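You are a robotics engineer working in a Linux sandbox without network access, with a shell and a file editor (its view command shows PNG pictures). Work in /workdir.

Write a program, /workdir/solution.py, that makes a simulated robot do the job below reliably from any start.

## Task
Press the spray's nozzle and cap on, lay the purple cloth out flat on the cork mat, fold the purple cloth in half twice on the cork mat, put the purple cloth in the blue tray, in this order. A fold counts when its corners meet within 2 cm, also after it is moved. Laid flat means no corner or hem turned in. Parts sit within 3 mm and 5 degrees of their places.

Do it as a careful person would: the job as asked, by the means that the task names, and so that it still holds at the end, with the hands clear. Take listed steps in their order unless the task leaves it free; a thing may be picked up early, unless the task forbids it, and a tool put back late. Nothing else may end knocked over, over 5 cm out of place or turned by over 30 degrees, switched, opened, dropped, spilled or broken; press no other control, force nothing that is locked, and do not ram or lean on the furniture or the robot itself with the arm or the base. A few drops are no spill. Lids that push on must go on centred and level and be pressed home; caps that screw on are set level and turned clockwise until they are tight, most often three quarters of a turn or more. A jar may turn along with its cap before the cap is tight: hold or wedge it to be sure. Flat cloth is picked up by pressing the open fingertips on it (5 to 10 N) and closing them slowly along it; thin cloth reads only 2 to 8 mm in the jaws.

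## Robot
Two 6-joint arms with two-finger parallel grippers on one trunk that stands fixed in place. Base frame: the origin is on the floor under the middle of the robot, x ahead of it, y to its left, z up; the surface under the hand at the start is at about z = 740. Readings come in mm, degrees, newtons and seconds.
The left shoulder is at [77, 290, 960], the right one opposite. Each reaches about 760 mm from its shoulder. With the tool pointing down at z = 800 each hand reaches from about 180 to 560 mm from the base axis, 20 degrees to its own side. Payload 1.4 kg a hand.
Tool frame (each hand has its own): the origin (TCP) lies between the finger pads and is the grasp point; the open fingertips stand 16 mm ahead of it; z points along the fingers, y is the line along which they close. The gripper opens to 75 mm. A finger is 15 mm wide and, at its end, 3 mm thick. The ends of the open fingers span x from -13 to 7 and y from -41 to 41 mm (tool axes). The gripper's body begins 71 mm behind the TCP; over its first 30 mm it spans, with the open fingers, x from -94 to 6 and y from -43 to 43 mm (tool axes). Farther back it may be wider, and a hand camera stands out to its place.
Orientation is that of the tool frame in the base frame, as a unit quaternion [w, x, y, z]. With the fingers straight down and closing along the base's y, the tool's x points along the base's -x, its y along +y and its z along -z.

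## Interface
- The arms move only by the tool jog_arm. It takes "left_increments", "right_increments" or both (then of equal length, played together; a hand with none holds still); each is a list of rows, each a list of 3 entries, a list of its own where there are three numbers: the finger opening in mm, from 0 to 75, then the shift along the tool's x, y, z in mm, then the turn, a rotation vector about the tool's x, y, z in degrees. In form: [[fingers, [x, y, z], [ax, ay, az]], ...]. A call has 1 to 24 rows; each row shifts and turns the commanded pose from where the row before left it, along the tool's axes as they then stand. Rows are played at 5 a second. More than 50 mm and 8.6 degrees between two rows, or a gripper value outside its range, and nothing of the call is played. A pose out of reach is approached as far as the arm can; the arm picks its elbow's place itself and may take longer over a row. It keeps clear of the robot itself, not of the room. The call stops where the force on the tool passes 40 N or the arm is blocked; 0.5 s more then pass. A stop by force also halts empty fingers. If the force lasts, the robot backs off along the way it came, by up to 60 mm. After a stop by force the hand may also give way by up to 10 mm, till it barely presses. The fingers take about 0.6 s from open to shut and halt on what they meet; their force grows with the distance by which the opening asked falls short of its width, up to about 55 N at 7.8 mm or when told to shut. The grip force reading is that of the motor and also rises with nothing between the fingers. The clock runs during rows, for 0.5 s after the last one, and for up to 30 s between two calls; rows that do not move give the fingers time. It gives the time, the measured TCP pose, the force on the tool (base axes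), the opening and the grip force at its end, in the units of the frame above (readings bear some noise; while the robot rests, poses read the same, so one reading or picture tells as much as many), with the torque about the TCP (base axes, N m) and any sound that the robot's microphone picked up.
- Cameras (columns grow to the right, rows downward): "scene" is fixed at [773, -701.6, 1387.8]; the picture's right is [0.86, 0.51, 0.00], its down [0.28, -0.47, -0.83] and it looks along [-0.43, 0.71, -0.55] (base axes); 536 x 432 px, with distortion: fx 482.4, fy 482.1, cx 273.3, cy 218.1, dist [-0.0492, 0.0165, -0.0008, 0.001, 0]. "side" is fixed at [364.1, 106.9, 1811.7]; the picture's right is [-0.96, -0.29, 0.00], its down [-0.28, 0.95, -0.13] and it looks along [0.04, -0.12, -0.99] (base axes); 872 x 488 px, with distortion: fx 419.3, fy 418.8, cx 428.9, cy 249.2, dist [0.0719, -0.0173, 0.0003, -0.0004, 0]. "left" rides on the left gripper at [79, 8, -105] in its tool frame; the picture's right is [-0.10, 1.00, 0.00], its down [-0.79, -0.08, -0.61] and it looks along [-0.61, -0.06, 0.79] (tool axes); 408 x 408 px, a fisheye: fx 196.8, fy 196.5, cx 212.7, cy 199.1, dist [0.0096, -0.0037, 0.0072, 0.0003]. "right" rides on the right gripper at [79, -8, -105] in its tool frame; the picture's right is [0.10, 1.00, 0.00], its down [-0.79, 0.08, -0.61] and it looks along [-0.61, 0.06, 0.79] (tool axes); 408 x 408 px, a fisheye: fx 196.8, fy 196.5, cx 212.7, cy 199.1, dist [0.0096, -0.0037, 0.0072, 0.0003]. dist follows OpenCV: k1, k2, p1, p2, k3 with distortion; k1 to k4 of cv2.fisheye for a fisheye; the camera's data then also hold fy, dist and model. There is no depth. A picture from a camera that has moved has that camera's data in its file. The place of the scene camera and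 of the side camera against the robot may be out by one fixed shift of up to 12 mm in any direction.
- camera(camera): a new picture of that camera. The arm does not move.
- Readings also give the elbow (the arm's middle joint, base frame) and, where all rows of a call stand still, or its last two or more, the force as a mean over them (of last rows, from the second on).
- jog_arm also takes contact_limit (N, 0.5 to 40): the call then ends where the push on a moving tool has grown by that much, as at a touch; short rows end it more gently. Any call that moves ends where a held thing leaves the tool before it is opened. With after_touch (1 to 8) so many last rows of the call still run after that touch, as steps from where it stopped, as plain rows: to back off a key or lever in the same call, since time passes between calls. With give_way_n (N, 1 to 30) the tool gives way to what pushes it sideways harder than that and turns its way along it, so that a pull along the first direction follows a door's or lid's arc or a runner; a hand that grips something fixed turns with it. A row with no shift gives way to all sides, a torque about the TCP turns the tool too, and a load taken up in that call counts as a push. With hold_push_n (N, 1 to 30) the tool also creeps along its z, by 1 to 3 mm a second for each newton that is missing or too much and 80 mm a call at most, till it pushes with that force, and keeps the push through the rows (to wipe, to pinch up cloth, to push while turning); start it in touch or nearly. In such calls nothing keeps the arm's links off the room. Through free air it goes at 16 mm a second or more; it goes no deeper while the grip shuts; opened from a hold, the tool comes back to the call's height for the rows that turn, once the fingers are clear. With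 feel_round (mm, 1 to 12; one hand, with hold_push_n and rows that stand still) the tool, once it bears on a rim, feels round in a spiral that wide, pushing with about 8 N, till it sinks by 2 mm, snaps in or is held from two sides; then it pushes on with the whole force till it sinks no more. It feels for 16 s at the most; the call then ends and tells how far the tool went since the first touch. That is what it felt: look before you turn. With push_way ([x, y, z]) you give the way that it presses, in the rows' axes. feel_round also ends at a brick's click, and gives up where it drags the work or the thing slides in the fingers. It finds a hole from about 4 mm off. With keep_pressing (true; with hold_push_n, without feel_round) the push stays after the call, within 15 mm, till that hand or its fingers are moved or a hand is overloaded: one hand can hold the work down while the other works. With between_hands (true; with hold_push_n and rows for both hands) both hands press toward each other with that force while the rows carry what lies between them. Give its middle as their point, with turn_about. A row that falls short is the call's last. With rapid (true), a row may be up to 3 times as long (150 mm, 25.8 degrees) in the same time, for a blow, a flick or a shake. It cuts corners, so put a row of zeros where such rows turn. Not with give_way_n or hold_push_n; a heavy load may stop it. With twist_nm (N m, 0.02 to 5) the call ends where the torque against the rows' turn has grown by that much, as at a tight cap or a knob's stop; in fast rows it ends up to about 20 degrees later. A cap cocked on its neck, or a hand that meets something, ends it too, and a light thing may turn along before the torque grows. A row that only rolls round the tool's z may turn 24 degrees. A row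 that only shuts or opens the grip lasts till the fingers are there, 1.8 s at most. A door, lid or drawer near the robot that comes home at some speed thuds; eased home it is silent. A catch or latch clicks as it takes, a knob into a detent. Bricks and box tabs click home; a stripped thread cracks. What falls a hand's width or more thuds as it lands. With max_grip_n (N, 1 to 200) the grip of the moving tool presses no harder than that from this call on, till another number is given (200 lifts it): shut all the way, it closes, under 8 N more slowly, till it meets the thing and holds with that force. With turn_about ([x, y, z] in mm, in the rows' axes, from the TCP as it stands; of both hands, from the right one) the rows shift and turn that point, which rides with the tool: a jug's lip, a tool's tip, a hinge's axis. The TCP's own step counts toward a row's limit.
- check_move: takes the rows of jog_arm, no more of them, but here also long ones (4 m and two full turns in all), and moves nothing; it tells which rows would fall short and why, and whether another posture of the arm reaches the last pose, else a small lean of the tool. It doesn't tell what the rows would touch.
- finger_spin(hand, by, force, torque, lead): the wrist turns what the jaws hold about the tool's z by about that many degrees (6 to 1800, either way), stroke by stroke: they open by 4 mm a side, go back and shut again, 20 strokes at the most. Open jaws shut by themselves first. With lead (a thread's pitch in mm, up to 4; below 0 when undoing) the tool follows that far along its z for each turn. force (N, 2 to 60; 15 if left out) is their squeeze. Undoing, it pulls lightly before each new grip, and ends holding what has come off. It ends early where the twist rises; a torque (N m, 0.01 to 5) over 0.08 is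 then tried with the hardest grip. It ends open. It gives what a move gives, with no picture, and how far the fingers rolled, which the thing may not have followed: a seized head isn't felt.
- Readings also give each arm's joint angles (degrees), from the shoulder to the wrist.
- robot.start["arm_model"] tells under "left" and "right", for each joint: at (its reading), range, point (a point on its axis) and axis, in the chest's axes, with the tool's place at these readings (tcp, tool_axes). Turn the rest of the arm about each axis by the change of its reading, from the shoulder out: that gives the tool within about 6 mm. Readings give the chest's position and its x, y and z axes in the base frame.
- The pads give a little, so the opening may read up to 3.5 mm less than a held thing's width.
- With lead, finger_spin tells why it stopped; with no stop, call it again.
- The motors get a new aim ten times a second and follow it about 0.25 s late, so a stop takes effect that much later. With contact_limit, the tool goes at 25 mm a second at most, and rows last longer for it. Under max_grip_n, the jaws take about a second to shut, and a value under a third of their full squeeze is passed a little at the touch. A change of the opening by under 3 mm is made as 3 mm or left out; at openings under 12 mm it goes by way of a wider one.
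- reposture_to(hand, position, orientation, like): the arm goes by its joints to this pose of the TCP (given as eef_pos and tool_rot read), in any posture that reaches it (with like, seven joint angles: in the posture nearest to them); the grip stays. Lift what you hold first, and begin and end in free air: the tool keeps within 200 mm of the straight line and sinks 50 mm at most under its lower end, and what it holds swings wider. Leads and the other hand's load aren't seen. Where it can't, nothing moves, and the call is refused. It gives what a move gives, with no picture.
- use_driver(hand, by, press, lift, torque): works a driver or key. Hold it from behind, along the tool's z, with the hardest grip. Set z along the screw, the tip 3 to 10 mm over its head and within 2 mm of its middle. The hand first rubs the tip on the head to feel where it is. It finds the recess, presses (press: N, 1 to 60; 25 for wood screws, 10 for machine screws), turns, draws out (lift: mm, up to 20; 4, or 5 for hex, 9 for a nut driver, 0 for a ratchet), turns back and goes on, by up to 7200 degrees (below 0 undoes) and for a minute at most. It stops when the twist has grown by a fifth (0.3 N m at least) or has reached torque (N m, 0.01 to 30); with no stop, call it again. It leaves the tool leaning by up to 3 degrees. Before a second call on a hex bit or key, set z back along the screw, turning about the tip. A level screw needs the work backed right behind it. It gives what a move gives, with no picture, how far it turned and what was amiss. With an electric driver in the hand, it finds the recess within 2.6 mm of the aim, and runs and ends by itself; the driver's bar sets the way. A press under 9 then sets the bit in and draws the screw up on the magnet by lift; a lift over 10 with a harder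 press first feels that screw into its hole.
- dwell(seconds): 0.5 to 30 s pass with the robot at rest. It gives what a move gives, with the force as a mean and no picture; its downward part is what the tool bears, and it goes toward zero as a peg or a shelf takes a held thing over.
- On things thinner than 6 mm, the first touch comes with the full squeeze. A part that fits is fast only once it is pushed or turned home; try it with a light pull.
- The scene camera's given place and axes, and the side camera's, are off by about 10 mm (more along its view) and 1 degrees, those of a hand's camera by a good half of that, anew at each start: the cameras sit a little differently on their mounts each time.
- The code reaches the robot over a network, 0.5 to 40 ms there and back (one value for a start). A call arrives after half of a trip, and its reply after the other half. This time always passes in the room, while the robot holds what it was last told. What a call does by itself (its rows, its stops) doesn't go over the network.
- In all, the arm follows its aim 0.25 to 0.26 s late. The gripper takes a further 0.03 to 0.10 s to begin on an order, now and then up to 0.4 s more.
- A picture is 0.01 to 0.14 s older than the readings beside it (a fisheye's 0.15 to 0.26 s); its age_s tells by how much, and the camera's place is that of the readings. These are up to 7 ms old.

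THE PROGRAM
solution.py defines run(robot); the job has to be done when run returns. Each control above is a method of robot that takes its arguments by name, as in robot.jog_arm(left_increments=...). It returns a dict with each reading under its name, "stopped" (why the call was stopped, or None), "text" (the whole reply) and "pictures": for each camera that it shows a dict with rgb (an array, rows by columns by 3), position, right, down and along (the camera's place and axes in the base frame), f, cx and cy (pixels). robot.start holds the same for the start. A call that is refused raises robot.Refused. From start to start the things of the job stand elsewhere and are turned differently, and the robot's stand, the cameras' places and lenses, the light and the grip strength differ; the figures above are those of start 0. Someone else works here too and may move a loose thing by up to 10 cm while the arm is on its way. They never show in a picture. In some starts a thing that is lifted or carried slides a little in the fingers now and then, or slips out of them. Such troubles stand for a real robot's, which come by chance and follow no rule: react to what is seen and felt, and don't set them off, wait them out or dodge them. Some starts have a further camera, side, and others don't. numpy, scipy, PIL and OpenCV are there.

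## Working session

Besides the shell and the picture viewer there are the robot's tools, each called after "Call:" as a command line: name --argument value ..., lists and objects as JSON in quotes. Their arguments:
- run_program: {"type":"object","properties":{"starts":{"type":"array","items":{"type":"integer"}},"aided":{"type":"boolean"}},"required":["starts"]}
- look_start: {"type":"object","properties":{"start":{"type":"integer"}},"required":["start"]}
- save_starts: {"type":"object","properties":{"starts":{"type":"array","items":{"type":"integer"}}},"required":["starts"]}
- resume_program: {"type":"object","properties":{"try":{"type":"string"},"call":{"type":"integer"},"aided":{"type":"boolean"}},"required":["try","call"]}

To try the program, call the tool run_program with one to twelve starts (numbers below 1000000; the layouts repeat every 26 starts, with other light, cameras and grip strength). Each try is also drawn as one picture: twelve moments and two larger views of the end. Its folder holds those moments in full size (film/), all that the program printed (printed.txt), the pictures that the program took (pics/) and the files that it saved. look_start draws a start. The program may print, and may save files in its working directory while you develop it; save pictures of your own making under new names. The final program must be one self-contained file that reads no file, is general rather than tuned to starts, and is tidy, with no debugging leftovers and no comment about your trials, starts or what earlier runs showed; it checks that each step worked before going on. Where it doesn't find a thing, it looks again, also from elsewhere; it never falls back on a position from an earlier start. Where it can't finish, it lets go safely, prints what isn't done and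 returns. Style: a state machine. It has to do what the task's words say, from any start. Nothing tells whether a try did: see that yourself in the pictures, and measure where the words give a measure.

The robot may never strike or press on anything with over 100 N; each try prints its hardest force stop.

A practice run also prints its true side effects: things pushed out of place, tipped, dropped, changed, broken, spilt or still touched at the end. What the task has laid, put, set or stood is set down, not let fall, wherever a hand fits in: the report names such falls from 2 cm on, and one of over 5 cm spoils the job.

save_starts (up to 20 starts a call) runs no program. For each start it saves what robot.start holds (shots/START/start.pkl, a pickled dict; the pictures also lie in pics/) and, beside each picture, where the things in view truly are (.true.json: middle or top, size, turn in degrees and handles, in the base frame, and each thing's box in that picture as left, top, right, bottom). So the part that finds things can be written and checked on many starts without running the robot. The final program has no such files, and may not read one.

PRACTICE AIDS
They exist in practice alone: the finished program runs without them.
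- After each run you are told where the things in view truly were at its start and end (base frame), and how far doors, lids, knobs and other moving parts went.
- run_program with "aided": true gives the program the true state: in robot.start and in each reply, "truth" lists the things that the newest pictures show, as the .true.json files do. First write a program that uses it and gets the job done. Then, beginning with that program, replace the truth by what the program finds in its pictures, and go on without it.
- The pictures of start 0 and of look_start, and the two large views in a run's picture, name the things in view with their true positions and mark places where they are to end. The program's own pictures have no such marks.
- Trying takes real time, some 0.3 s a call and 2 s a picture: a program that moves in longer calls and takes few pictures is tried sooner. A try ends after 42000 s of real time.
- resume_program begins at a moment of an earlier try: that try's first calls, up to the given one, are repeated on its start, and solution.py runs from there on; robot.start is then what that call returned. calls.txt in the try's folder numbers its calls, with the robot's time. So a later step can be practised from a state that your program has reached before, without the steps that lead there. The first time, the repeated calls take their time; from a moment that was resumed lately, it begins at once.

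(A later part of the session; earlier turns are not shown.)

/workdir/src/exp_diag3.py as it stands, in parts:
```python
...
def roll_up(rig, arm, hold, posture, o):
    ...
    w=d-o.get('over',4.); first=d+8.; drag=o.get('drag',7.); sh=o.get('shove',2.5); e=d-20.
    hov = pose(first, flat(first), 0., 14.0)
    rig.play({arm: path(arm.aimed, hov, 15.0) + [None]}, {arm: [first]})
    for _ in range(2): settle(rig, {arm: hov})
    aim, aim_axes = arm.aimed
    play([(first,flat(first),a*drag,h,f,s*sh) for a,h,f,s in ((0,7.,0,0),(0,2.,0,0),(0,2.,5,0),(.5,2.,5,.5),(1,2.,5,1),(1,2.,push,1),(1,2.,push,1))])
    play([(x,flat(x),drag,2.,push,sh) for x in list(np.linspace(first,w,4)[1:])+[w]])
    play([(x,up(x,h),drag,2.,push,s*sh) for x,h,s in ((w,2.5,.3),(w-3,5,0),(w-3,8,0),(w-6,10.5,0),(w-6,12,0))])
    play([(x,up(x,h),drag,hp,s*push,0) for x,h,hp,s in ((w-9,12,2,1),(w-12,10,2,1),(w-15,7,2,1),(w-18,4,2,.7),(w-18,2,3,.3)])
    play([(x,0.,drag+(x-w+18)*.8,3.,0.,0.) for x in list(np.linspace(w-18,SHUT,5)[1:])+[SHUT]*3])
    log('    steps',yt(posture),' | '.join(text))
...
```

```bash
cd /workdir && cat src/job.py src/main.py
```

```text
# ---------------------------------------------------------------- the job

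class Job:
    """The state machine. Each state does one step, checks it and returns the next state."""

    # Places over the mat's middle (x, y outward, z) and postures (yaw, tilt, lean) from which a hand sees the mat.
    SIGHTS = [(-80, 250, 250, -20, 0, 0), (-20, 150, 200, -60, 15, 0), (40, 130, 185, 20, 25, 10), (-60, 110, 130, -90, -15, 10),
              (-60, 120, 230, 40, -10, -15), (60, 200, 220, -30, 35, 0), (-110, 170, 185, -30, 10, -20)]
    # Places (x, y from the mat's middle) and postures (yaw, tilt) from which the right hand sees the spray's parts.
    LOOKOUTS = [(-150, -230, -15, 0), (-40, -330, 35, 20), (0, -150, -45, 20), (60, -200, -10, 35), (-100, -100, 0, 10),
                (-100, -380, 60, -5), (-140, -140, -70, -15)]

    def __init__(self, robot):
        self.rig = Rig(robot)
        self.left, self.right = self.rig.arms
        self.loose = [Nozzle, Cap]
        self.bottle = self.part = self.seen = self.hold = self.goal = None
        self.held_last, self.areas = [], []
        self.visits, self.recheck = {}, self.locate_tray

    def count(self, name, most):
        """Count one more go at something, and give up if there have been too many."""
        self.visits[name] = self.visits.get(name, 0) + 1
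        if self.visits[name] > most:
            raise GiveUp(f"{name} did not work in {most} goes")
        return self.visits[name]

    def calibrate(self):
        """Find the mat, and fit both arms' models and the fixed cameras to it."""
        rig = self.rig
        self.count("finding the mat", 3)
        rig.mat = Mat.find([View(rig.picture(name)) for name in rig.fixed])
        if rig.mat is None:
            raise Failed("the mat is not to be seen")
        middle = vec(np.clip(rig.mat.centre[0], 420.0, 470.0), *rig.mat.centre[1:])
        glide(rig, {arm: home(arm) for arm in rig.arms}, {arm: [OPEN] for arm in rig.arms})
        for arm in rig.arms:
            side = arm.kin.sign
            for x, y, z, yaw, tilt, lean in self.SIGHTS:
                pose = middle + vec(x, side * y, z), tool_axes(side * yaw, tilt, side * lean)
                if arm.margin(*pose) > 2.0:
                    glide(rig, {arm: pose})
                    arm.look()
            glide(rig, {arm: home(arm)})
            if len(arm.model.poses) < 4:
                raise Failed(f"the {arm.side} hand's camera does not show the mat")
        return self.find_parts

    def find_parts(self):
        """Look over the bench for the bottle and the loose parts."""
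        rig, arm, kind = self.rig, self.right, self.loose[0]
        go = self.count(f"putting the {kind.name} on", 9)
        views = [rig.look("scene")]
        views = views if rig.fixed["scene"] is not None else []
        wanted = [each for each in (Cap, Bottle, Nozzle) if each in self.loose + [Bottle] and not isinstance(arm.held, each)]
        rig.posts = {}
        for x, y, yaw, tilt in self.LOOKOUTS:
            pose = vec(max(min(rig.mat.centre[0], 500.0) + x, 290.0), rig.mat.centre[1] + y, 985.0), tool_axes(yaw, tilt)
            if strain(arm, *pose) < 1000.0:
                glide(rig, {arm: pose}, None if arm.held else {arm: [OPEN]})
                views.append(arm.look())
            if len(views) > 3:
                found = {}
                for each in wanted:
                    found[each] = each.find(views, rig.mat, [part for part in found.values() if part])
                if all(found.values()):
                    break
        st('found', 'bottle', 'nozzle', 'cap')
        rig.posts = {part.name: part.post for part in found.values() if part}
        if found[Bottle] is None:
            raise Failed("the bottle is not to be seen standing on the bench")
        self.bottle, self.part = found[Bottle], found.get(kind)
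        self.bottle.orient(views)
        return self.push_part if arm.held else self.inspect_part if self.part else self.check_part

    def inspect_part(self):
        """See from close by how the part rests."""
        arm, part, views = self.right, self.part, []
        out = outward(arm, part.centre)
        for turn in (-35.0, 35.0, None, 90.0, -90.0):
            turn = wrap(2.0 * (heading(self.part.axis) - out)) / 2.0 if turn is None else turn
            views.append(peek(arm, part.centre, out + turn))
            if len(views) > 1:
                self.part = type(part).rested(views, self.rig.mat, part.centre, (3.5, 1.5, 0.5, 0.2))
                log('   inspect', self.part.centre, self.part.axis, [round(self.part.agreement(view), 2) for view in views])
                st('seen', part.name)
                if max(self.part.agreement(view) for view in views[-2:]) < 0.6:
                    raise Failed(f"the {part.name} is not where it was seen")
                if self.part.orient(views):
                    self.rig.posts[part.name] = self.part.post
                    return self.take_part if self.part.axis[2] < -0.7 else self.turn_part
        raise Failed(f"the {part.name}'s open end is not to be seen")

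    def turn_part(self):
        self.count(f"standing the {self.part.name} up", 8)
        self.part = turn_over(self.right, self.part)
        return self.inspect_part

    def take_part(self):
        """Pick the standing part up with a tilt of the hand that also suits the push."""
        arm, part = self.right, self.part
        picks = grasp_poses(arm, part, FINE)[1] + 0.1 * np.abs(wrap(FINE_YAWS - outward(arm, part.centre)))
        puts = pressing_costs(arm, self.bottle, part.seat + part.hold, FINE)
        costs = picks + puts.reshape(-1, 72).min(1).repeat(72) + np.abs(FINE_TILTS - 10.0)
        log('   take', yt(FINE[costs.argmin()]), costs.min(), picks[costs.argmin()])
        awkward = costs.min() > puts.min() + 100.0 or FINE_TILTS[costs.argmin()] > max(FINE_TILTS[puts.argmin()], 10.0) + 6.0
        if awkward and norm(part.centre - free_spot(self.rig, part)) > 80.0:
            self.count(f"fetching the {part.name}", 4)
            grasp(arm, part, FINE[(picks + np.abs(FINE_TILTS - 10.0)).argmin()])
            self.part = type(part)(put_aside(arm) + UP * part.height)
            return self.inspect_part
        grasp(arm, part, FINE[costs.argmin()])
        return self.push_part

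    def push_part(self):
        if not push_on(self.right, self.bottle):
            put_aside(self.right)
            raise Failed("the part did not go on the bottle")
        let_go(self.right)
        return self.check_part

    def check_part(self):
        """Measure how high the part sits on the bottle."""
        arm, bottle, kind = self.right, self.bottle, self.loose[0]
        views = [peek(arm, bottle.foot + UP * 80.0, outward(arm, bottle.centre) + turn) for turn in (55.0, -55.0)]
        bottle.fit(views, (3.0, 1.0, 0.3, 0.1))
        self.rig.posts["bottle"] = bottle.post
        seat = bottle.foot + UP * (kind.seat + kind.length / 2)
        part = kind(seat + UP * 8.0, -UP).fit(views, (3.5, 1.0, 0.3, 0.1), [UP])
        proud = part.centre[2] - seat[2]
        log('RESULT', kind.name, part.centre - seat, [round(each.agreement(view), 2) for view in views for each in (part, bottle)])
        st('end', kind.name, 'bottle')
        if max(part.agreement(view) for view in views) < 0.45:
            raise Failed(f"the {kind.name} is not on the bottle")
        if proud > 1.8 and self.count(f"pressing the {kind.name} home", 99) <= 3:
            press_home(arm, bottle, kind)
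            return self.check_part
        if proud > 3.0:
            raise GiveUp(f"the {kind.name} sits {proud:.0f} mm too high")
        self.loose.pop(0)
        return self.find_parts if self.loose else self.locate_tray

    def locate_tray(self):
        self.count("finding the tray", 4)
        self.rig.tray = find_tray(self.rig)
        return self.look_at_cloth

    def shun_bottle(self, margin):
        place, radius, top = self.bottle.post
        self.rig.posts = {"bottle": (place, radius + margin, top + margin / 2.0 - Cap.length),
                          "cap": (place, Cap.radius + margin, top + margin / 2.0)}

    def on_mat(self, points):
        return (np.abs(self.rig.mat.local(points)) < MAT_HALF + 6.0).all()

    def near_holds(self, quad):
        return {arm: Hold.on(quad, along(0.0), along(-90.0 * arm.kin.sign), PAR['depth1']) for arm in self.rig.arms}

    def look_at_cloth(self):
        """Tell from the cloth's outline whether it lies flat on the mat, or else how to open it further."""
        self.count("laying the cloth flat", 70)
        self.recheck = self.look_at_cloth
        self.shun_bottle(22.0)
        seen = self.seen = survey(self.rig)
        quad = Quad(seen)
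        show(seen, quad, 'look')
        leeway = min(sum(area > 0.9 for area in self.areas), 3)
        straight = quad.sides.min() > SIDE - 20.0 - leeway and max(quad.gaps.max(), quad.wobble) < 13.5 + leeway / 2.0
        if straight and seen.area > 0.928 - 0.003 * leeway and self.on_mat(quad.corners) and rake_postures(self.near_holds(quad))[2] < 1000.0:
            self.held_last, self.areas = [], []
            return self.fold_first
        self.areas.append(seen.area)
        stuck = len(self.areas) > 4 and max(self.areas[-4:]) < min(max(self.areas[:-4]) + 0.03, 0.88)
        away = np.abs(self.rig.mat.local(seen.centre)).max() > 170.0
        return self.fetch_cloth if stuck or away else self.spread_cloth

    def fetch_cloth(self):
        """Bring the cloth to the mat with one hand, which also shakes its folds out."""
        self.held_last, self.areas = [], []
        fetch(self.rig, self.seen, sorted(self.seen.corners, key=lambda corner: norm(corner.point - self.rig.mat.centre) + corner.angle))
        return self.look_at_cloth

    def spread_cloth(self):
        """Spread the cloth from two corners. While it stays doubled, pinch farther in, which takes the upper layer alone."""
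        doubled = len(self.areas) > 1 and self.areas[-1] < min(self.areas[-2] + 0.05, 0.72)
        draw('spread')
        if doubled:
            return self.spread_from(self.seen.corners, 46.0, 44.0)
        return self.spread_from(self.seen.corners, *((20.0, 36.0) if self.seen.area > 0.66 else (26.0, 44.0)), self.seen.area > PAR['rakefrom'])

    def spread_from(self, corners, depth, opening, by_edges=False):
        rig = self.rig
        grips = choose_grips(rig, self.seen, corners, self.held_last, depth, by_edges)
        if grips is None:
            return self.fetch_cloth
        unlike, tips, postures, holds = grips
        mark(tips, unlike, holds)
        self.held_last = list(tips.values())
        if holds:
            self.held_last = spread_by_edges(rig, self.seen, holds)
        else:
            self.held_last = spread_by_pinches(rig, self.seen, tips, postures, opening)
        return self.look_at_cloth

    def fold_first(self):
        """Fold the near edge onto the far one, and leave the strip at the near side of the mat."""
        rig, quad = self.rig, Quad(self.seen)
        self.count("folding the cloth", 14)
        before(); draw('fold1')
        self.shun_bottle(8.0)
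        holds = self.near_holds(quad)
        take(rig, self.seen, holds)
        goals = {arm: Hold.on(quad, along(180.0), hold.side, hold.depth) for arm, hold in holds.items()}
        fold_away(rig, holds, goals, max(quad.corners[:, 0].max() - strip_edge(rig), 0.0))
        log('   GOALS', [np.r_[g.corner[:2], g.way[:2], g.side[:2]].round(2).tolist() for g in goals.values()])
        return self.check_first

    def check_first(self):
        """Where one half juts out beyond the other, the outline is wider or longer than half the cloth."""
        self.recheck = self.check_first
        self.seen = survey(self.rig)
        quad = Quad(self.seen)
        show(self.seen, quad, 'fold1')
        short, long = np.sort(quad.sides).reshape(2, 2)
        if not (self.on_mat(quad.corners) and 110.0 < short[0] and short[1] < PAR["short"] and SIDE - 40.0 < long[0] and long[1] < SIDE + PAR['long']):
            return self.start_over("the first fold's corners do not meet", self.open_strip)
        return self.take_end

    def open_strip(self):
        """Spread the once folded cloth from the corners of its upper half."""
        return self.spread_from([corner for corner in self.seen.corners if corner.point[0] > self.seen.centre[0]], 36.0, 44.0)

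    def open_square(self):
        """Shake the twice folded cloth out from the loose corner of its top layer."""
        loose = along(-45.0 if self.on_mat(self.seen.centre) else -110.0)
        fetch(self.rig, self.seen, sorted(self.seen.corners, key=lambda corner: -corner.point @ loose), 42.0)
        return self.look_at_cloth

    def take_end(self):
        """Take the strip's left end by its loose corners."""
        self.count("taking the folded cloth's end", 24)
        draw('fold2')
        self.hold, self.goal = (Hold.on(Quad(self.seen), along(way), along(180.0), depth, PAR['inset2']) for way, depth in ((-90.0, PAR['depth2']), (90.0, 22.0)))
        self.goal.sight(self.seen.views)
        take_pair(self.rig, self.seen, self.hold)
        return self.fold_second

    def fold_second(self):
        """Fold the strip's left end onto its right one."""
        fold_across(self.rig, self.hold, self.goal)
        log('   GOAL2', [np.r_[g.corner[:2], g.way[:2], g.side[:2]].round(2).tolist() for g in (self.hold, self.goal)])
        return self.check_second

    def neat(self, quad):
        """Whether an outline is that of four layers with their corners together."""
        return 128.0 < quad.sides.min() and quad.sides.max() < PAR['quarter']

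    def check_second(self):
        self.recheck = self.check_second
        self.seen = survey(self.rig)
        quad = Quad(self.seen)
        show(self.seen, quad, 'fold2')
        if not (self.on_mat(quad.corners) and self.neat(quad)):
            return self.start_over("the second fold's corners do not meet", self.open_square)
        return self.stow_cloth

    def stow_cloth(self):
        rig = self.rig
        self.count("putting the cloth in the tray", 10)
        rig.tray = find_tray(rig)
        draw('stow')
        way = take_apex(rig, self.seen, self.left)
        self.recheck = self.look_at_cloth
        tow(rig, self.left, way)
        return self.check_tray

    def check_tray(self):
        """See that the cloth lies inside the tray and is still folded."""
        rig = self.rig
        self.recheck = self.check_tray
        views = list(over_tray(rig, [(30.0, 230.0, 25.0), (20.0, 370.0, -10.0)]))
        seen = outline_in(views, self.seen.plan, Tray.FLOOR + 3.0)
        if seen is None:
            return self.start_over("the cloth is not in the tray", self.look_at_cloth)
        self.seen = seen
        quad = Quad(seen)
        show(seen, quad, 'tray')
        if np.abs(rig.tray.local(seen.points)).max() > Tray.HALF + 4.0 or not self.neat(quad):
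            return self.start_over("the cloth does not lie folded in the tray", self.open_square)
        return self.finish

    def start_over(self, reason, state):
        print(f"{reason}: laying it out again")
        self.held_last, self.areas, self.recheck = [], [], self.look_at_cloth
        return state

    def finish(self):
        glide(self.rig, {arm: home(arm) for arm in self.rig.arms})
        print("The nozzle and the cap are on, and the cloth lies in the tray, folded twice.")

    def recover(self):
        """Get the hands clear after a step that did not work, and start again from what is to be seen."""
        rig = self.rig
        if rig.mat is None:
            return self.calibrate
        if not self.loose:
            self.put_cloth_down()
        for arm in rig.arms:
            if arm.held is None and arm.width < 30.0:
                arm.fingers(arm.width + 20.0, 3)
            if arm.point[2] < 940.0:
                arm.move(at_height(arm.point, min(arm.point[2] + 100.0, 950.0)), arm.axes, step=15.0)
        return self.find_parts if self.loose else self.recheck

    def put_cloth_down(self):
        """Lay down a cloth that is still held."""
        arms = holding(self.rig)
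        if len(arms) == 2:
            self.rig.play({arm: path(arm.aimed, tip_pose(at_height(tip_of(arm.aimed), MAT_Z + 25.0), arm.aimed[1]), 20.0) for arm in arms})
            release(self.rig, arms)
        elif arms:
            other = self.left if arms[0] is self.right else self.right
            glide(self.rig, {other: home(other)}, {other: [OPEN]})
            drape(self.rig, arms[0])

    def stand_down(self, reason):
        """Let go of everything safely and tell what is left undone."""
        try:
            if self.right.held is not None:
                put_aside(self.right)
            self.recover()
        except (Failed, self.rig.robot.Refused) as trouble:
            print(f"The hands could not be got clear: {trouble}")
        undone = [f"the {kind.name} is not on" for kind in self.loose] + ["the cloth does not lie folded twice in the tray"]
        print(f"Not done: {', '.join(undone)} ({reason}).")


def run(robot):
    job = Job(robot)
    state = job.calibrate
    try:
        while state is not None:
            try:
                state = state()
            except (Failed, robot.Refused) as trouble:
                print(f"{state.__name__}: {trouble}")
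                job.count("recovering", 60)
                state = job.recover
    except GiveUp as reason:
        job.stand_down(reason)
```

```bash
cd /workdir && cat src/exp_base.py src/exp_job.py src/exp_fold4.py; cat tools/dev.sh
```

```text
import random
def tc(): return np.array([world(c) for c in T('cloth')['own_corners']])
def yt(A): return int(heading(-A[:,0])),int(round(np.degrees(np.arcsin(-A[2,0]))))
def spy(tag):
    if MATTRUE[0] is None or not globals().get('SPY'): return
    W[0].rig.look('scene').tag=tag; log('   spy',tag,[(int(norm(tc()-tip_of(a.pose)).argmin()),ints(min(tc()-tip_of(a.pose),key=norm)),a.width) for a in W[0].rig.arms],ints(tc()))
LAST={}
import random
def LEAN():
    LAST['lean']=random.choice(globals().get('LEANS',[0.,25.])); return LAST['lean']
def before():
    if MATTRUE[0] is not None: LAST['before']=tc()
def px(plan,p): return tuple(np.int32(np.array(plan.xy.shape[:2])-1-(np.asarray(p)[:2]-plan.low))[::-1].tolist())
def save_top():
    im=LAST['im']; plan=LAST['plan']; c=LAST['c']
    u,v=px(plan,c); u=int(np.clip(u,240,im.shape[1]-240)); v=int(np.clip(v,220,im.shape[0]-220))
    out=im[v-220:v+220,u-240:u+240].copy()
    cv2.putText(out,LAST['text'],(5,432),0,.7,(0,255,255),2); cv2.imwrite(LAST['file'],out)
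def mark(tips,unlike,holds=None):
    for p in tips.values(): cv2.circle(LAST['im'],px(LAST['plan'],p),9,(0,255,0),2)
    LAST['text']+=f' u{unlike:.0f}'+' R'*bool(holds); save_top()
    if MATTRUE[0] is not None: log('   choose'+'R'*bool(holds),round(unlike),[(int(norm(tc()-p).argmin()),int(norm(tc()-p).min())) for p in tips.values()])
def show(o,q,tag):
    plan=o.plan; view=o.views[0]
    im=np.clip(plan.of(view,view.image,745)[::-1,::-1,::-1]*190,0,255).astype(np.uint8).copy()
    for p in o.points[::4]: cv2.circle(im,px(plan,p),0,(0,255,255),-1)
    for k in o.corners: cv2.putText(im,str(int(k.angle)),px(plan,k.point-k.inward*16),0,.55,(255,255,255),1)
    text=f'{tag} a{o.area:.2f}'
    log('   QUAD',tag,'area',round(o.area,3),'sides',q.sides,'gaps',q.gaps,'wob',round(q.wobble,1))
    if MATTRUE[0] is not None:
        C=tc(); t=T('cloth'); text+=f" o{t['lies_open']}"
        for i,p in enumerate(C):
            cv2.circle(im,px(plan,p),4,(0,0,255),-1);cv2.putText(im,f'{i}:{int(p[2]-743)}',px(plan,p+[-16,0,0]),0,.55,(0,0,255),1)
        log('   TRUE',tag,t['lies_open'],'top',t['top_z'],'sides',norm(C-np.roll(C,-1,0)).round(),'z',(C[:,2]-743).round())
        if tag=='fold1' and 'before' in LAST:
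            B=LAST['before']; far=np.argsort(-B[:,0]); prs=[(i,min(far[2:],key=lambda j:abs(B[j,1]-B[i,1]))) for i in sorted(far[:2],key=lambda i:-B[i,1])]
            LAST['m1']=max(norm(C[i]-C[j]) for i,j in prs); LAST['prs']=prs; log('   MISS1',ints(prs),[ints(C[i]-C[j]) for i,j in prs])
            text+=' m'+str([int(norm(C[i]-C[j])) for i,j in prs])
        if tag in('fold2','tray') and 'prs' in LAST:
            (a,b),(c,d)=LAST['prs']; m=int(norm(C[:,None]-C).max())
            log('   MISS2',tag,'max',m,'first',[ints(C[i]-C[j]) for i,j in LAST['prs']],'second',[ints(C[i]-C[j]) for i,j in ((c,a),(d,b))])
            text+=f' m{m}'; LAST['m2']=m
    LAST.update(im=im,plan=plan,text=text,c=o.centre,file=f'top_{NCALL[0]:04d}.png'); save_top()
    for v in o.views: v.tag='survey_'+tag
    closeups(q,tag)
PAR=dict(want1=0.,want2=0.,g3=0.,short=170.,long=30.,quarter=180.,skew=0.,taut=0,ease=-3.)
PROFS=dict(old=[(35.,30.),(0.,14.)],high=[(24.,75.),(7.,32.),(0.,12.)])
BASE=dict(jaws='t',jw=.3,depth=26.,open=44.,prof=PROFS['high'],ease=-3.)
PAR.update(BASE)
def draw(what,good=True):
    c=random.choice; v={}
    if not globals().get('DRAW'): return
    if what=='spread':
        PAR.update(BASE)
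        if good:
            v=dict(c([dict(jaws='t',depth=26.,open=44.),dict(jaws='t',depth=20.,open=36.),dict(jaws='y',depth=24.,open=38.,jw=1.),dict(jaws='r',depth=26.,open=40.,jw=1.)]),p=c(['old','high','high']),ease=c([-8.,-3.]))
            PAR['prof']=PROFS[v['p']]
    if what=='fold1': v=dict(taut=c([0,-3.]),ease=-3.,want1=c([0.,4.]))
    if what=='fold2': v=dict(skew=c([0.,8.,16.]),want2=4.)
    PAR.update(v); log('DRAW',what,v)
def ints(a): return str(np.round(a).astype(int).tolist()).replace(' ','')
def truehalves(arm,way):
    if MATTRUE[0] is None: return ''
    d=tc()-tip_of(arm.pose); return ints(d@way)+ints(d@np.cross(way,UP))
def rel(tag,arms,way,wish):
    if MATTRUE[0] is None or not globals().get('SPY'): return
    v=W[0].rig.look('scene'); v.tag=tag; d=tc()-at_height(np.mean([tip_of(a.pose) for a in arms],0),743)
    log('   ',tag,int(angle_between(arms[0].axes,wish)),'along',ints(d@way),'out',ints(d@np.cross(way,UP)),'z',ints(d[:,2]),'w',[a.width for a in arms])
def closeup(arm,point,yaw,tag):
    pts=at_height(point,787.)+45*np.stack([np.cos(np.radians(YAWS)),np.sin(np.radians(YAWS)),0*YAWS],-1)
    cost=np.abs(wrap(YAWS-yaw))+2*np.abs(TILTS-20)+strain(arm,pts,POSTURES,(0.,60.)); k=cost.argmin()
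    if cost[k]>1000: return log('   no closeup')
    other=[a for a in arm.rig.arms if a is not arm][0]
    glide(arm.rig,{arm:(pts[k]+UP*70,POSTURES[k]),other:home(other)}); arm.move(pts[k],POSTURES[k]); v=arm.look(); v.tag='close_'+tag; arm.shift(UP*70)
def closeups(q,tag):
    rig=W[0].rig
    if not globals().get('CLOSE'): return
    if tag=='fold1' and q.sides.min()<175:
        closeup(rig.left,q.corners[(q.corners@vec(1,1,0)).argmax()],-120,tag); closeup(rig.right,q.corners[(q.corners@vec(1,-1,0)).argmax()],120,tag)
    if tag=='fold2' and q.sides.max()<190:
        closeup(rig.right,q.corners[(q.corners@vec(1,-1,0)).argmax()],120,tag)
def next_variant():
    for i,v in enumerate(globals().get('VARIANTS',[])):
        try: os.mkdir(f'/tmp/var_{TAG}_{i}')
        except FileExistsError: continue
        PAR.update(v); log('VARIANT',v); return
def tag(v,t): v.tag=t
def tw(n): return world(T(n)['centre'])
def st(tag,*names):
    if MATTRUE[0] is None: return
    log('   ',tag,[(n,tw(n).round(1).tolist(),T(n).get('yaw'),T(n).get('tilt')) for n in names if any(n in k for k in W[0].truth)])
def misalign(arm,held,bottle):
    if MATTRUE[0] is None: return
    believed=arm.point+arm.axes@held.centre-bottle.centre; true=tw(held.name)-tw('bottle')+UP*13.5
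    e=true-believed; a=unit(np.cross(arm.axes[:,1],UP))
    log('   MISALIGN ahead',round(e@a,1),'side',round(e@arm.axes[:,1],1),'z',round(e[2],1),yt(arm.axes))
def print(*a): log('PRINT',*a)
def experiment(w,rig,extra):
    G=globals()
    if rig is None: job=Job(w); w.rig=job.rig; name='calibrate'
    else: job,name=extra
    name=(rig and G.get('FORCE')) or name
    state=getattr(job,name); next_variant()
    if rig is not None and getattr(job,'bottle',None) is None and not job.loose: job.bottle=Bottle(tw('bottle')-UP*13.5)
    if not hasattr(job.rig,'tray'): job.rig.tray=None
    if rig is not None: job.recheck=job.look_at_cloth if job.rig.tray else job.locate_tray
    for a in job.rig.arms: a.__dict__.setdefault('empty',SHUT)
    if G.get('SHUTS') and rig is None:
        for i in range(99):
            try: os.mkdir(f'/tmp/var_{TAG}_s{i}'); G['SHUT']=SHUTS[i%len(SHUTS)]; log('SHUT',SHUT); break
            except FileExistsError: pass
    if not hasattr(job,'seen'):
        job.seen=survey(job.rig) if not job.loose and name not in('look_at_cloth','fold_second') else None
    now=lambda: getattr(job.rig,'reply',{'t':0})['t']
    try:
        while state and state.__name__ not in STOP and now()<G.get('TMAX',400):
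            log('STATE',state.__name__,now())
            try: state=state()
            except (Failed,w.Refused) as e:
                log('FAILED',e); state=None if G.get('NOREC') else job.recover
            if state and state.__name__=='find_parts' and G.get('NOSPRAY'):
                job.loose=[]; job.bottle=Bottle(tw('bottle')-UP*13.5); state=job.locate_tray
            if state and state.__name__=='finish' and G.get('LOOP'): log('DONE',now()); job.visits={}; state=job.start_over('again',job.open_square)
            if state and G.get('LOOP') and MATTRUE[0] is not None:
                if state.__name__=='take_end' and LAST.get('m1',0)>G.get('M1',24): state=job.start_over('miss1',job.open_strip)
                if state.__name__=='stow_cloth' and LAST.get('m2',0)>G.get('M2',36): state=job.start_over('miss2',job.open_square)
            if state and state.__name__ in CHECK: checkpoint(state.__name__,(job,state.__name__))
    except GiveUp as e: job.stand_down(e)
    log('END',now(),job.visits)
PAR.update(out1=(1.,1.),arc1=ARC1['high'],fall0=(22.,(9.,5.),20.),two=1.95,push6=5.)
SWING=[(20,65,.9,-5,5,-5),(45,90,.9,-20,10,-10),(70,75,.92,-35,15,-15),(90,58,.92,-45,20,-15),(110,50,.95,-45,25,-15),(130,46,.95,-35,30,-15),(150,42,.98,-22,35,-15)]
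REL1=dict(low=dict(back1=1.,down1=[(.76,68.,0.),(.9,34.,15.),(1.,11.,15.)],fall1=(22.,(9.,5.),24.)),
          high=dict(back1=8.,down1=[(.78,68.,10.),(.9,46.,25.),(1.,28.,25.)],fall1=(22.,(9.,5.),0.)))
REL2=dict(low=dict(back2=6.,arc2=SWING+[(168,32,.99,-8,40,-15),(180,15,1.,0,40,-15)],fall2=(18.,(12.,8.),26.)),
          high=dict(back2=8.,arc2=SWING+[(168,38,.99,-8,40,-15),(180,32,1.,0,40,-15)],fall2=(18.,(12.,8.),0.)))
PAR.update(REL1['low']); PAR.update(REL2['low'])
def draw(what,*a):
    _draw(what)
    if 'r1' in PAR: PAR.update(REL1[PAR['r1']])
    if 'r2' in PAR: PAR.update(REL2[PAR['r2']])
def peer_at(q,tag,ds,sights=((0.,55.),)):
    rig=W[0].rig
    for d in ds:
        p=q.corners[(q.corners@d).argmax()]
        for turn,e in sights:
            try: v=eye_on(rig,p-10*d,heading(d)+turn,e,160.)
            except Failed as x: v=None
            if v is None: log('   no closeup',e); continue
            v.tag='close_'+tag; v.mount=(q.corners,p); w=v.origin-p; log('   closeup',tag,int(heading(w)),int(np.degrees(np.arcsin(unit(w)[2]))),int(norm(w)))
def closeups(q,tag):
    if not globals().get('CLOSE') or tag=='look': return
    rig=W[0].rig
    if tag=='fold1' and q.sides.min()<175: peer_at(q,tag,[vec(1,1,0),vec(1,-1,0)])
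    if tag=='fold2' and q.sides.max()<200: peer_at(q,tag,[vec(1,-1,0)],((0.,55.),(0.,85.),(180.,55.)))
PAR.update(wipe=(10.,72.),push6=8.,lead6=-1.,pin1=(7.,24.),pin2=(9.,24.),out2=3.,depth2=20.,short=190,quarter=220,long=60)
def pile(tag):
    if MATTRUE[0] is None: return
    W[0].rig.look('scene').tag=tag; C=tc(); (a,b),(c,d)=LAST['prs']; C=C[[a,b,d,c]]; two=norm(C[0]-C[3])<150
    log('    PILE',tag,'top',int(T('cloth')['top_z']-743),*(['DAB-C',*[ints(p-C[3]) for p in C[:3]],'C',ints(C[3]),'max',int(norm(C[:,None]-C).max())] if two else ['A-D',ints(C[1]-C[0]),'B-C',ints(C[2]-C[3]),'DC',ints(C[0]),ints(C[3])]))
PAR.update(dip6=-4.,wipe=(16.,72.),lead6=0.,push6=6.)
#!/bin/bash
# usage: dev.sh "python settings"   (dev build of the state machine)
cd /workdir; (cat src/kin.py src/view.py src/calib.py src/arm.py src/plan.py src/parts.py src/spray.py src/clothsee.py src/cloth.py src/fold.py src/job.py src/main.py src/dev.py src/exp_base.py src/exp_job.py src/exp_fold3.py src/exp_fold4.py $EXTRA; echo "STOP=();CHECK=()"; echo "$1") > solution.py; python3 -m py_compile solution.py
```

```bash
cd /workdir && sed -i 's/(w-18,2,3,.3)\])/(w-18,2,3,.3))])/' src/exp_diag3.py && EXTRA=src/exp_diag3.py tools/dev.sh "$(cat /tmp/fl)" && echo ok; cat src/exp_fold3.py | cut -c1-330
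```

```text
ok

def at_corner(hold, e=None):
    if MATTRUE[0] is None: return ''
    C = tc(); e = hold.corner if e is None else e
    d = np.column_stack([(C - e) @ hold.way, (C - e) @ hold.side, C[:, 2] - e[2]]); return ' '.join(f'{i}:{ints(d[i])}' for i in range(4) if norm(d[i]) < 80)
def ytl(A):
    L=np.degrees(np.arcsin(A[2,1])); return yt(A)+(int(round(L)),)
def lying(tag, holds, pic=True):
    if MATTRUE[0] is None: return log('   ',tag,*[ytl(a.axes) for a in holds])
    W[0].rig.look('scene').tag = tag
    for a in holds:
        if pic and globals().get('HANDS'): a.glimpse().tag = tag
    log('   ', tag, *[f'{a.side[0]} w{a.width} {ytl(a.axes)} ' + at_corner(h) for a, h in holds.items()])
def held(tag, holds):
    if MATTRUE[0] is None: return log('   ',tag,*[ytl(a.axes) for a in holds],round(gap(*[balls(a,*a.pose) for a in W[0].rig.arms])) if W[0] else '')
    W[0].rig.look('scene').tag = tag
    log('   ', tag, *[f'{a.side[0]} w{a.width} {ytl(a.axes)} ' + at_corner(h, tip_of(a.pose)) for a, h in holds.items()])
def both(tag, arm, hold, goal, wish):
    miss=int(angle_between(arm.axes,wish))
    if MATTRUE[0] is None: return log('   ',tag,ytl(arm.axes),miss)
    W[0].rig.look('scene').tag = tag
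    log('   ', tag, f'w{arm.width}', miss, at_corner(hold, tip_of(arm.pose)), '|', at_corner(goal))

def draw(what,*a):
    if not globals().get('DRAW'): return
    v={k:random.choice(o) for k,o in DRAW.get(what,{}).items()}
    if v: PAR.update(v); log('DRAW',what,v)
PAR.update(dips=(1.3,2.4),pushes=(7.,10.),far=430.,overs=(6.,-4.),in3=26.,g3=40.,lean3=0.,fall3=(20.,0.),h3=[22,26,32,42,52,58,58,58],prof3=((110.,58.),(58.,50.),(22.,30.),(0.,14.)),hx=11.,lean1=15.,pre=20.,depth1=21.,depth2=20.,fall2=(20.,30.),
  arc2=[[(20,65,.98,-5,5,-5),(45,90,.98,-20,10,-10)],[(70,75,.98,-35,15,-15),(90,58,.98,-45,20,-15)],[(110,50,.98,-45,25,-15)],[(130,46,.98,-35,30,-15)],[(150,42,.98,-22,35,-15)],[(168,32,.99,-8,40,-15),(180,14,1.,0,40,-15)]])
def stack(tag,arm):
    if MATTRUE[0] is None: return log('   ',tag,ytl(arm.axes))
    W[0].rig.look('scene').tag=tag; C=tc(); (a,b),(c,d)=LAST['prs']; C=C[[a,b,d,c]]
    log('   ',tag,f'w{arm.width}',ytl(arm.axes),'grip',ints(C[3]-tip_of(arm.pose)),'DAB-C',*[ints(p-C[3]) for p in C[:3]],'max',int(norm(C[:,None]-C).max()))

PAR.update(how3='stroke',more2=2.,fine=(20.,36.),overs=(6.,2.))
def closeups(q,tag):
    rig=W[0].rig
    if not globals().get('CLOSE') or tag=='look': return
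    todo=[]
    if tag=='fold1' and q.sides.min()<175: todo=[(vec(1,1,0),45.,55.),(vec(1,-1,0),-45.,55.)]
    if tag in('fold2','tray') and q.sides.max()<200: todo=[(vec(1,-1,0),b,e) for b,e in ((-45.,45.),(-100.,45.),(-70.,75.))]
    for d,b,e in todo:
        p=q.corners[(q.corners@d).argmax()]
        try: v=eye_on(rig,p-10*d,b,e)
        except Failed as x: v=None
        if v is None: log('   no closeup',b,e); continue
        v.tag='close_'+tag; v.mount=(q.corners,p); w=v.origin-p; log('   closeup',tag,int(heading(w)),int(np.degrees(np.arcsin(unit(w)[2]))),int(norm(w)))
    if todo:
        glide(rig,{a:home(a) for a in rig.arms}); v=rig.look('scene'); v.tag='far_'+tag; v.mount=(q.corners,p)
PAR.update(lean2=40.,sink1=6.)
def arcs(a,b,c): return [[(20,65,a,-5,5,-5),(45,90,a,-20,10,-10)],[(70,75,b,-35,15,-15),(90,58,b,-45,20,-15)],[(110,50,c,-45,25,-15)],[(130,46,c,-35,30,-15)],[(150,42,.98,-22,35,-15)],[(168,32,.99,-8,40,-15),(180,14,1.,0,40,-15)]]
PAR.update(dips=(1.3,1.6),pushes=(7.,20.),leads=(2.,3.),slack=(0.,8.,16.),arc2=arcs(.9,.92,.95))
PAR.update(fall1=(22.,(9.,5.),24.),fall2=(18.,(11.,8.),28.),fall3=(20.,(0.,5.)))
PAR.update(rakefrom=0.,depth0=21.,again=60.,fall0=(22.,(9.,5.),20.),out2=5.,overs=(6.,4.))
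def eye_on(rig, point, bearing, elevation, distance=170.0):
    """A view of a point from as near as a hand's camera gets to a bearing and an elevation, or None."""
    options = []
    for arm in rig.arms:
        mount = arm.model.camera_mount()[0]
        for turn, more, farther in ((0, 0, 0), (-15, 0, 0), (15, 0, 0), (0, 15, 0), (0, 0, 60), (-30, 0, 40), (30, 0, 40), (0, 15, 90)):
            way = along(bearing + turn) * np.cos(np.radians(elevation + more)) + UP * np.sin(np.radians(elevation + more))
            points, sight = point + way * (distance + farther) - POSTURES @ mount, -way @ POSTURES
            cost = strain(arm, points, POSTURES, (0.0, -30.0)) + abs(turn) + more + 0.3 * farther + 0.1 * np.abs(TILTS - 20.0)
            cost += 40.0 * np.abs(sight[:, 1]) + 1000.0 * ((sight[:, 0] < -0.45) | (sight[:, 0] > 0.2) | (sight[:, 2] < 0.7))
            options.append((cost.min(), arm, points[cost.argmin()], POSTURES[cost.argmin()]))
    cost, arm, *pose = min(options, key=lambda option: option[0])
    if cost > 1000.0:
        return None
    glide(rig, {each: pose if each is arm else home(each) for each in rig.arms}, {arm: [OPEN]})
    return arm.look()

def stack(tag,arm,wish=None):
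    miss='' if wish is None else int(angle_between(arm.axes,wish))
    if MATTRUE[0] is None: return log('   ',tag,ytl(arm.axes),miss)
    W[0].rig.look('scene').tag=tag; C=tc(); (a,b),(c,d)=LAST['prs']; C=C[[a,b,d,c]]
    R=rot(2,-45.-heading(C.mean(0)-tw('cloth')))
    log('   ',tag,f'w{arm.width}',ytl(arm.axes),miss,'turn',int(heading(C.mean(0)-tw('cloth'))+45),'DAB-C',*[ints(R@(p-C[3])) for p in C[:3]],'max',int(norm(C[:,None]-C).max()))
PAR.update(lead3=3.,fall3=(16.,(0.,5.)))

LYAW,LTILT=(g.ravel() for g in np.meshgrid(np.arange(-30.,31.,10.),np.arange(50.,76.,5.)))
def low_plan(rig, point, bearings, height=27.):
    options=[]
    for arm in rig.arms:
        if arm in holding(rig): continue
        mount=arm.model.camera_mount()[0]
        for bearing in bearings:
            for turn in (0,-12,12,-24,24):
                for distance,more in ((95.,0.),(130.,0.),(170.,8.),(210.,20.)):
                    axes=tool_axes(bearing+turn+LYAW,LTILT)
                    points=at_height(point,MAT_Z+height+more)-along(bearing+turn)*distance-axes@mount
                    cost=strain(arm,points,axes,(0.,60.,120.))+2*abs(turn)+0.3*distance+0.3*np.abs(LYAW)+1000.*(points[:,2]-lowest_tip(axes)<MAT_Z+32.)
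                    options.append((cost.min(),arm,points[cost.argmin()],axes[cost.argmin()],bearing+turn,distance))
    return min(options,key=lambda o:o[0])
def low_view(rig, point, bearings):
    cost,arm,p,A,b,d=low_plan(rig,point,bearings)
    log('   low',ints(bearings),round(cost),arm.side,yt(A),b,d)
    if cost>1000: return None
    glide(rig,{each:(p+UP*120.,A) if each is arm else home(each) for each in rig.arms if each not in holding(rig)},{arm:[OPEN]})
    arm.move(p+UP*12.,A,20.); settle(rig,{arm:(p,A)})
    v=arm.glimpse(); arm.move(p+UP*120.,A)
    return v
PAR.update(out1=8.,dip2=1.6,inset2=20.,overs=(2.5,8.),out2=1.)
def closeups(q,tag):
    if not globals().get('CLOSE') or tag!='fold2' or q.sides.max()>200: return
    p=q.corners[(q.corners@vec(1,-1,0)).argmax()]
    try: v=low_view(W[0].rig,p,(45.,))
    except Failed as x: v=None
    if v is not None: v.tag='low'; v.mount=(q.corners,p)
CORNER=[(-230,-215,24),(-150,-146,52),(-70,-70,52),(22,22,40),(12,80,30)]
ASIDE=[(-190,-260,24),(-60,-190,44),(0,-110,54),(12,-20,48),(10,80,30)]
PAR.update(track=CORNER,yaws=((-150.,20.,70.),(-60.,-20.,0.)),parts=(-130.,-10.),depth4=24.,less=(-8.,4.,16.,28.))
def nip(tag,arm,way):
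    if MATTRUE[0] is None: return log('   ',tag,arm.width)
    W[0].rig.look('scene').tag=tag; C=tc(); (a,b),(c,d)=LAST['prs']; C=C[[a,b,d,c]]
    if globals().get('HANDS'): arm.glimpse().tag=tag
    log('   ',tag,f'w{arm.width}',round(arm.force[2]),'DABC',*[ints(rot(2,-heading(way))@(p-at_height(tip_of(arm.pose),743))) for p in C],'max',int(norm(C[:,None]-C).max()),int(norm((C[:,None]-C)[...,:2]).max()))
PAR.update(out1=(3.,7.),overs=(14.,16.),tilt5=10.,past=6.,push5=3.,yaws=((-200.,-20.,70.),(-60.,-22.,0.)),track=[(-230,-215,24),(-150,-146,52),(-70,-70,52),(24,22,40),(22,78,30)])
ARC=dict(slow=arcs(.9,.92,.95),fast=[sum(arcs(.9,.92,.95)[:5],[]),arcs(.9,.92,.95)[5]])
def draw(what,*a):
    if not globals().get('DRAW'): return
    v={k:random.choice(o) for k,o in DRAW.get(what,{}).items()}
    if v: PAR.update(v); log('DRAW',what,v)
    if 'arc' in v: PAR['arc2']=ARC[v['arc']]
TRACK=dict(kink=[(-230,-215,24),(-150,-146,52),(-70,-70,52),(24,22,40),(22,78,30)],line=[(-185,-228,26),(-128,-140,52),(-60,-38,52),(-10,35,42),(22,78,30)])
PAR.update(out1=(-4.,14.),overs=(7.,4.),depth2=22.,inset2=18.,arc2=ARC['fast'],track=TRACK['line'])
_draw=draw
def draw(what,*a):
    _draw(what)
    if what=='stow' and 'tr' in PAR: PAR['track']=TRACK[PAR['tr']]
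    if 'sw1' in PAR: PAR['fall1']=(22.,(9.,5.),PAR['sw1'])
    if 'sw2' in PAR: PAR['fall2']=(18.,(11.,8.),PAR['sw2'])

ARC1=dict(high=([(.04,35.),(.22,70.),(.46,112.),(.66,92.)],[(.8,60.),(.92,28.)]),low=([(.04,35.),(.2,64.),(.38,78.),(.54,64.)],[(.7,30.),(.8,14.)]))
PAR.update(arc1=ARC1['low'],hx=12.,h2=15.,half=(146.,146.),early2=0.,fall0=(22.,(9.,5.),(20.,20.)),fall1=(22.,(9.,5.),8.),fall2=(18.,(12.,8.),-2.),
  arc2=[(20,65,.9,-5,5,-5),(45,90,.9,-20,10,-10),(70,75,.92,-35,15,-15),(90,58,.92,-45,20,-15),(110,50,.95,-45,25,-15),(130,46,.95,-35,30,-15),(150,42,.98,-22,35,-15),(168,32,.99,-8,40,-15),(180,17,1.,0,40,-15)])
def draw(what,*a):
    _draw(what)
    if 'a1' in PAR: PAR['arc1']=ARC1[PAR['a1']]
```

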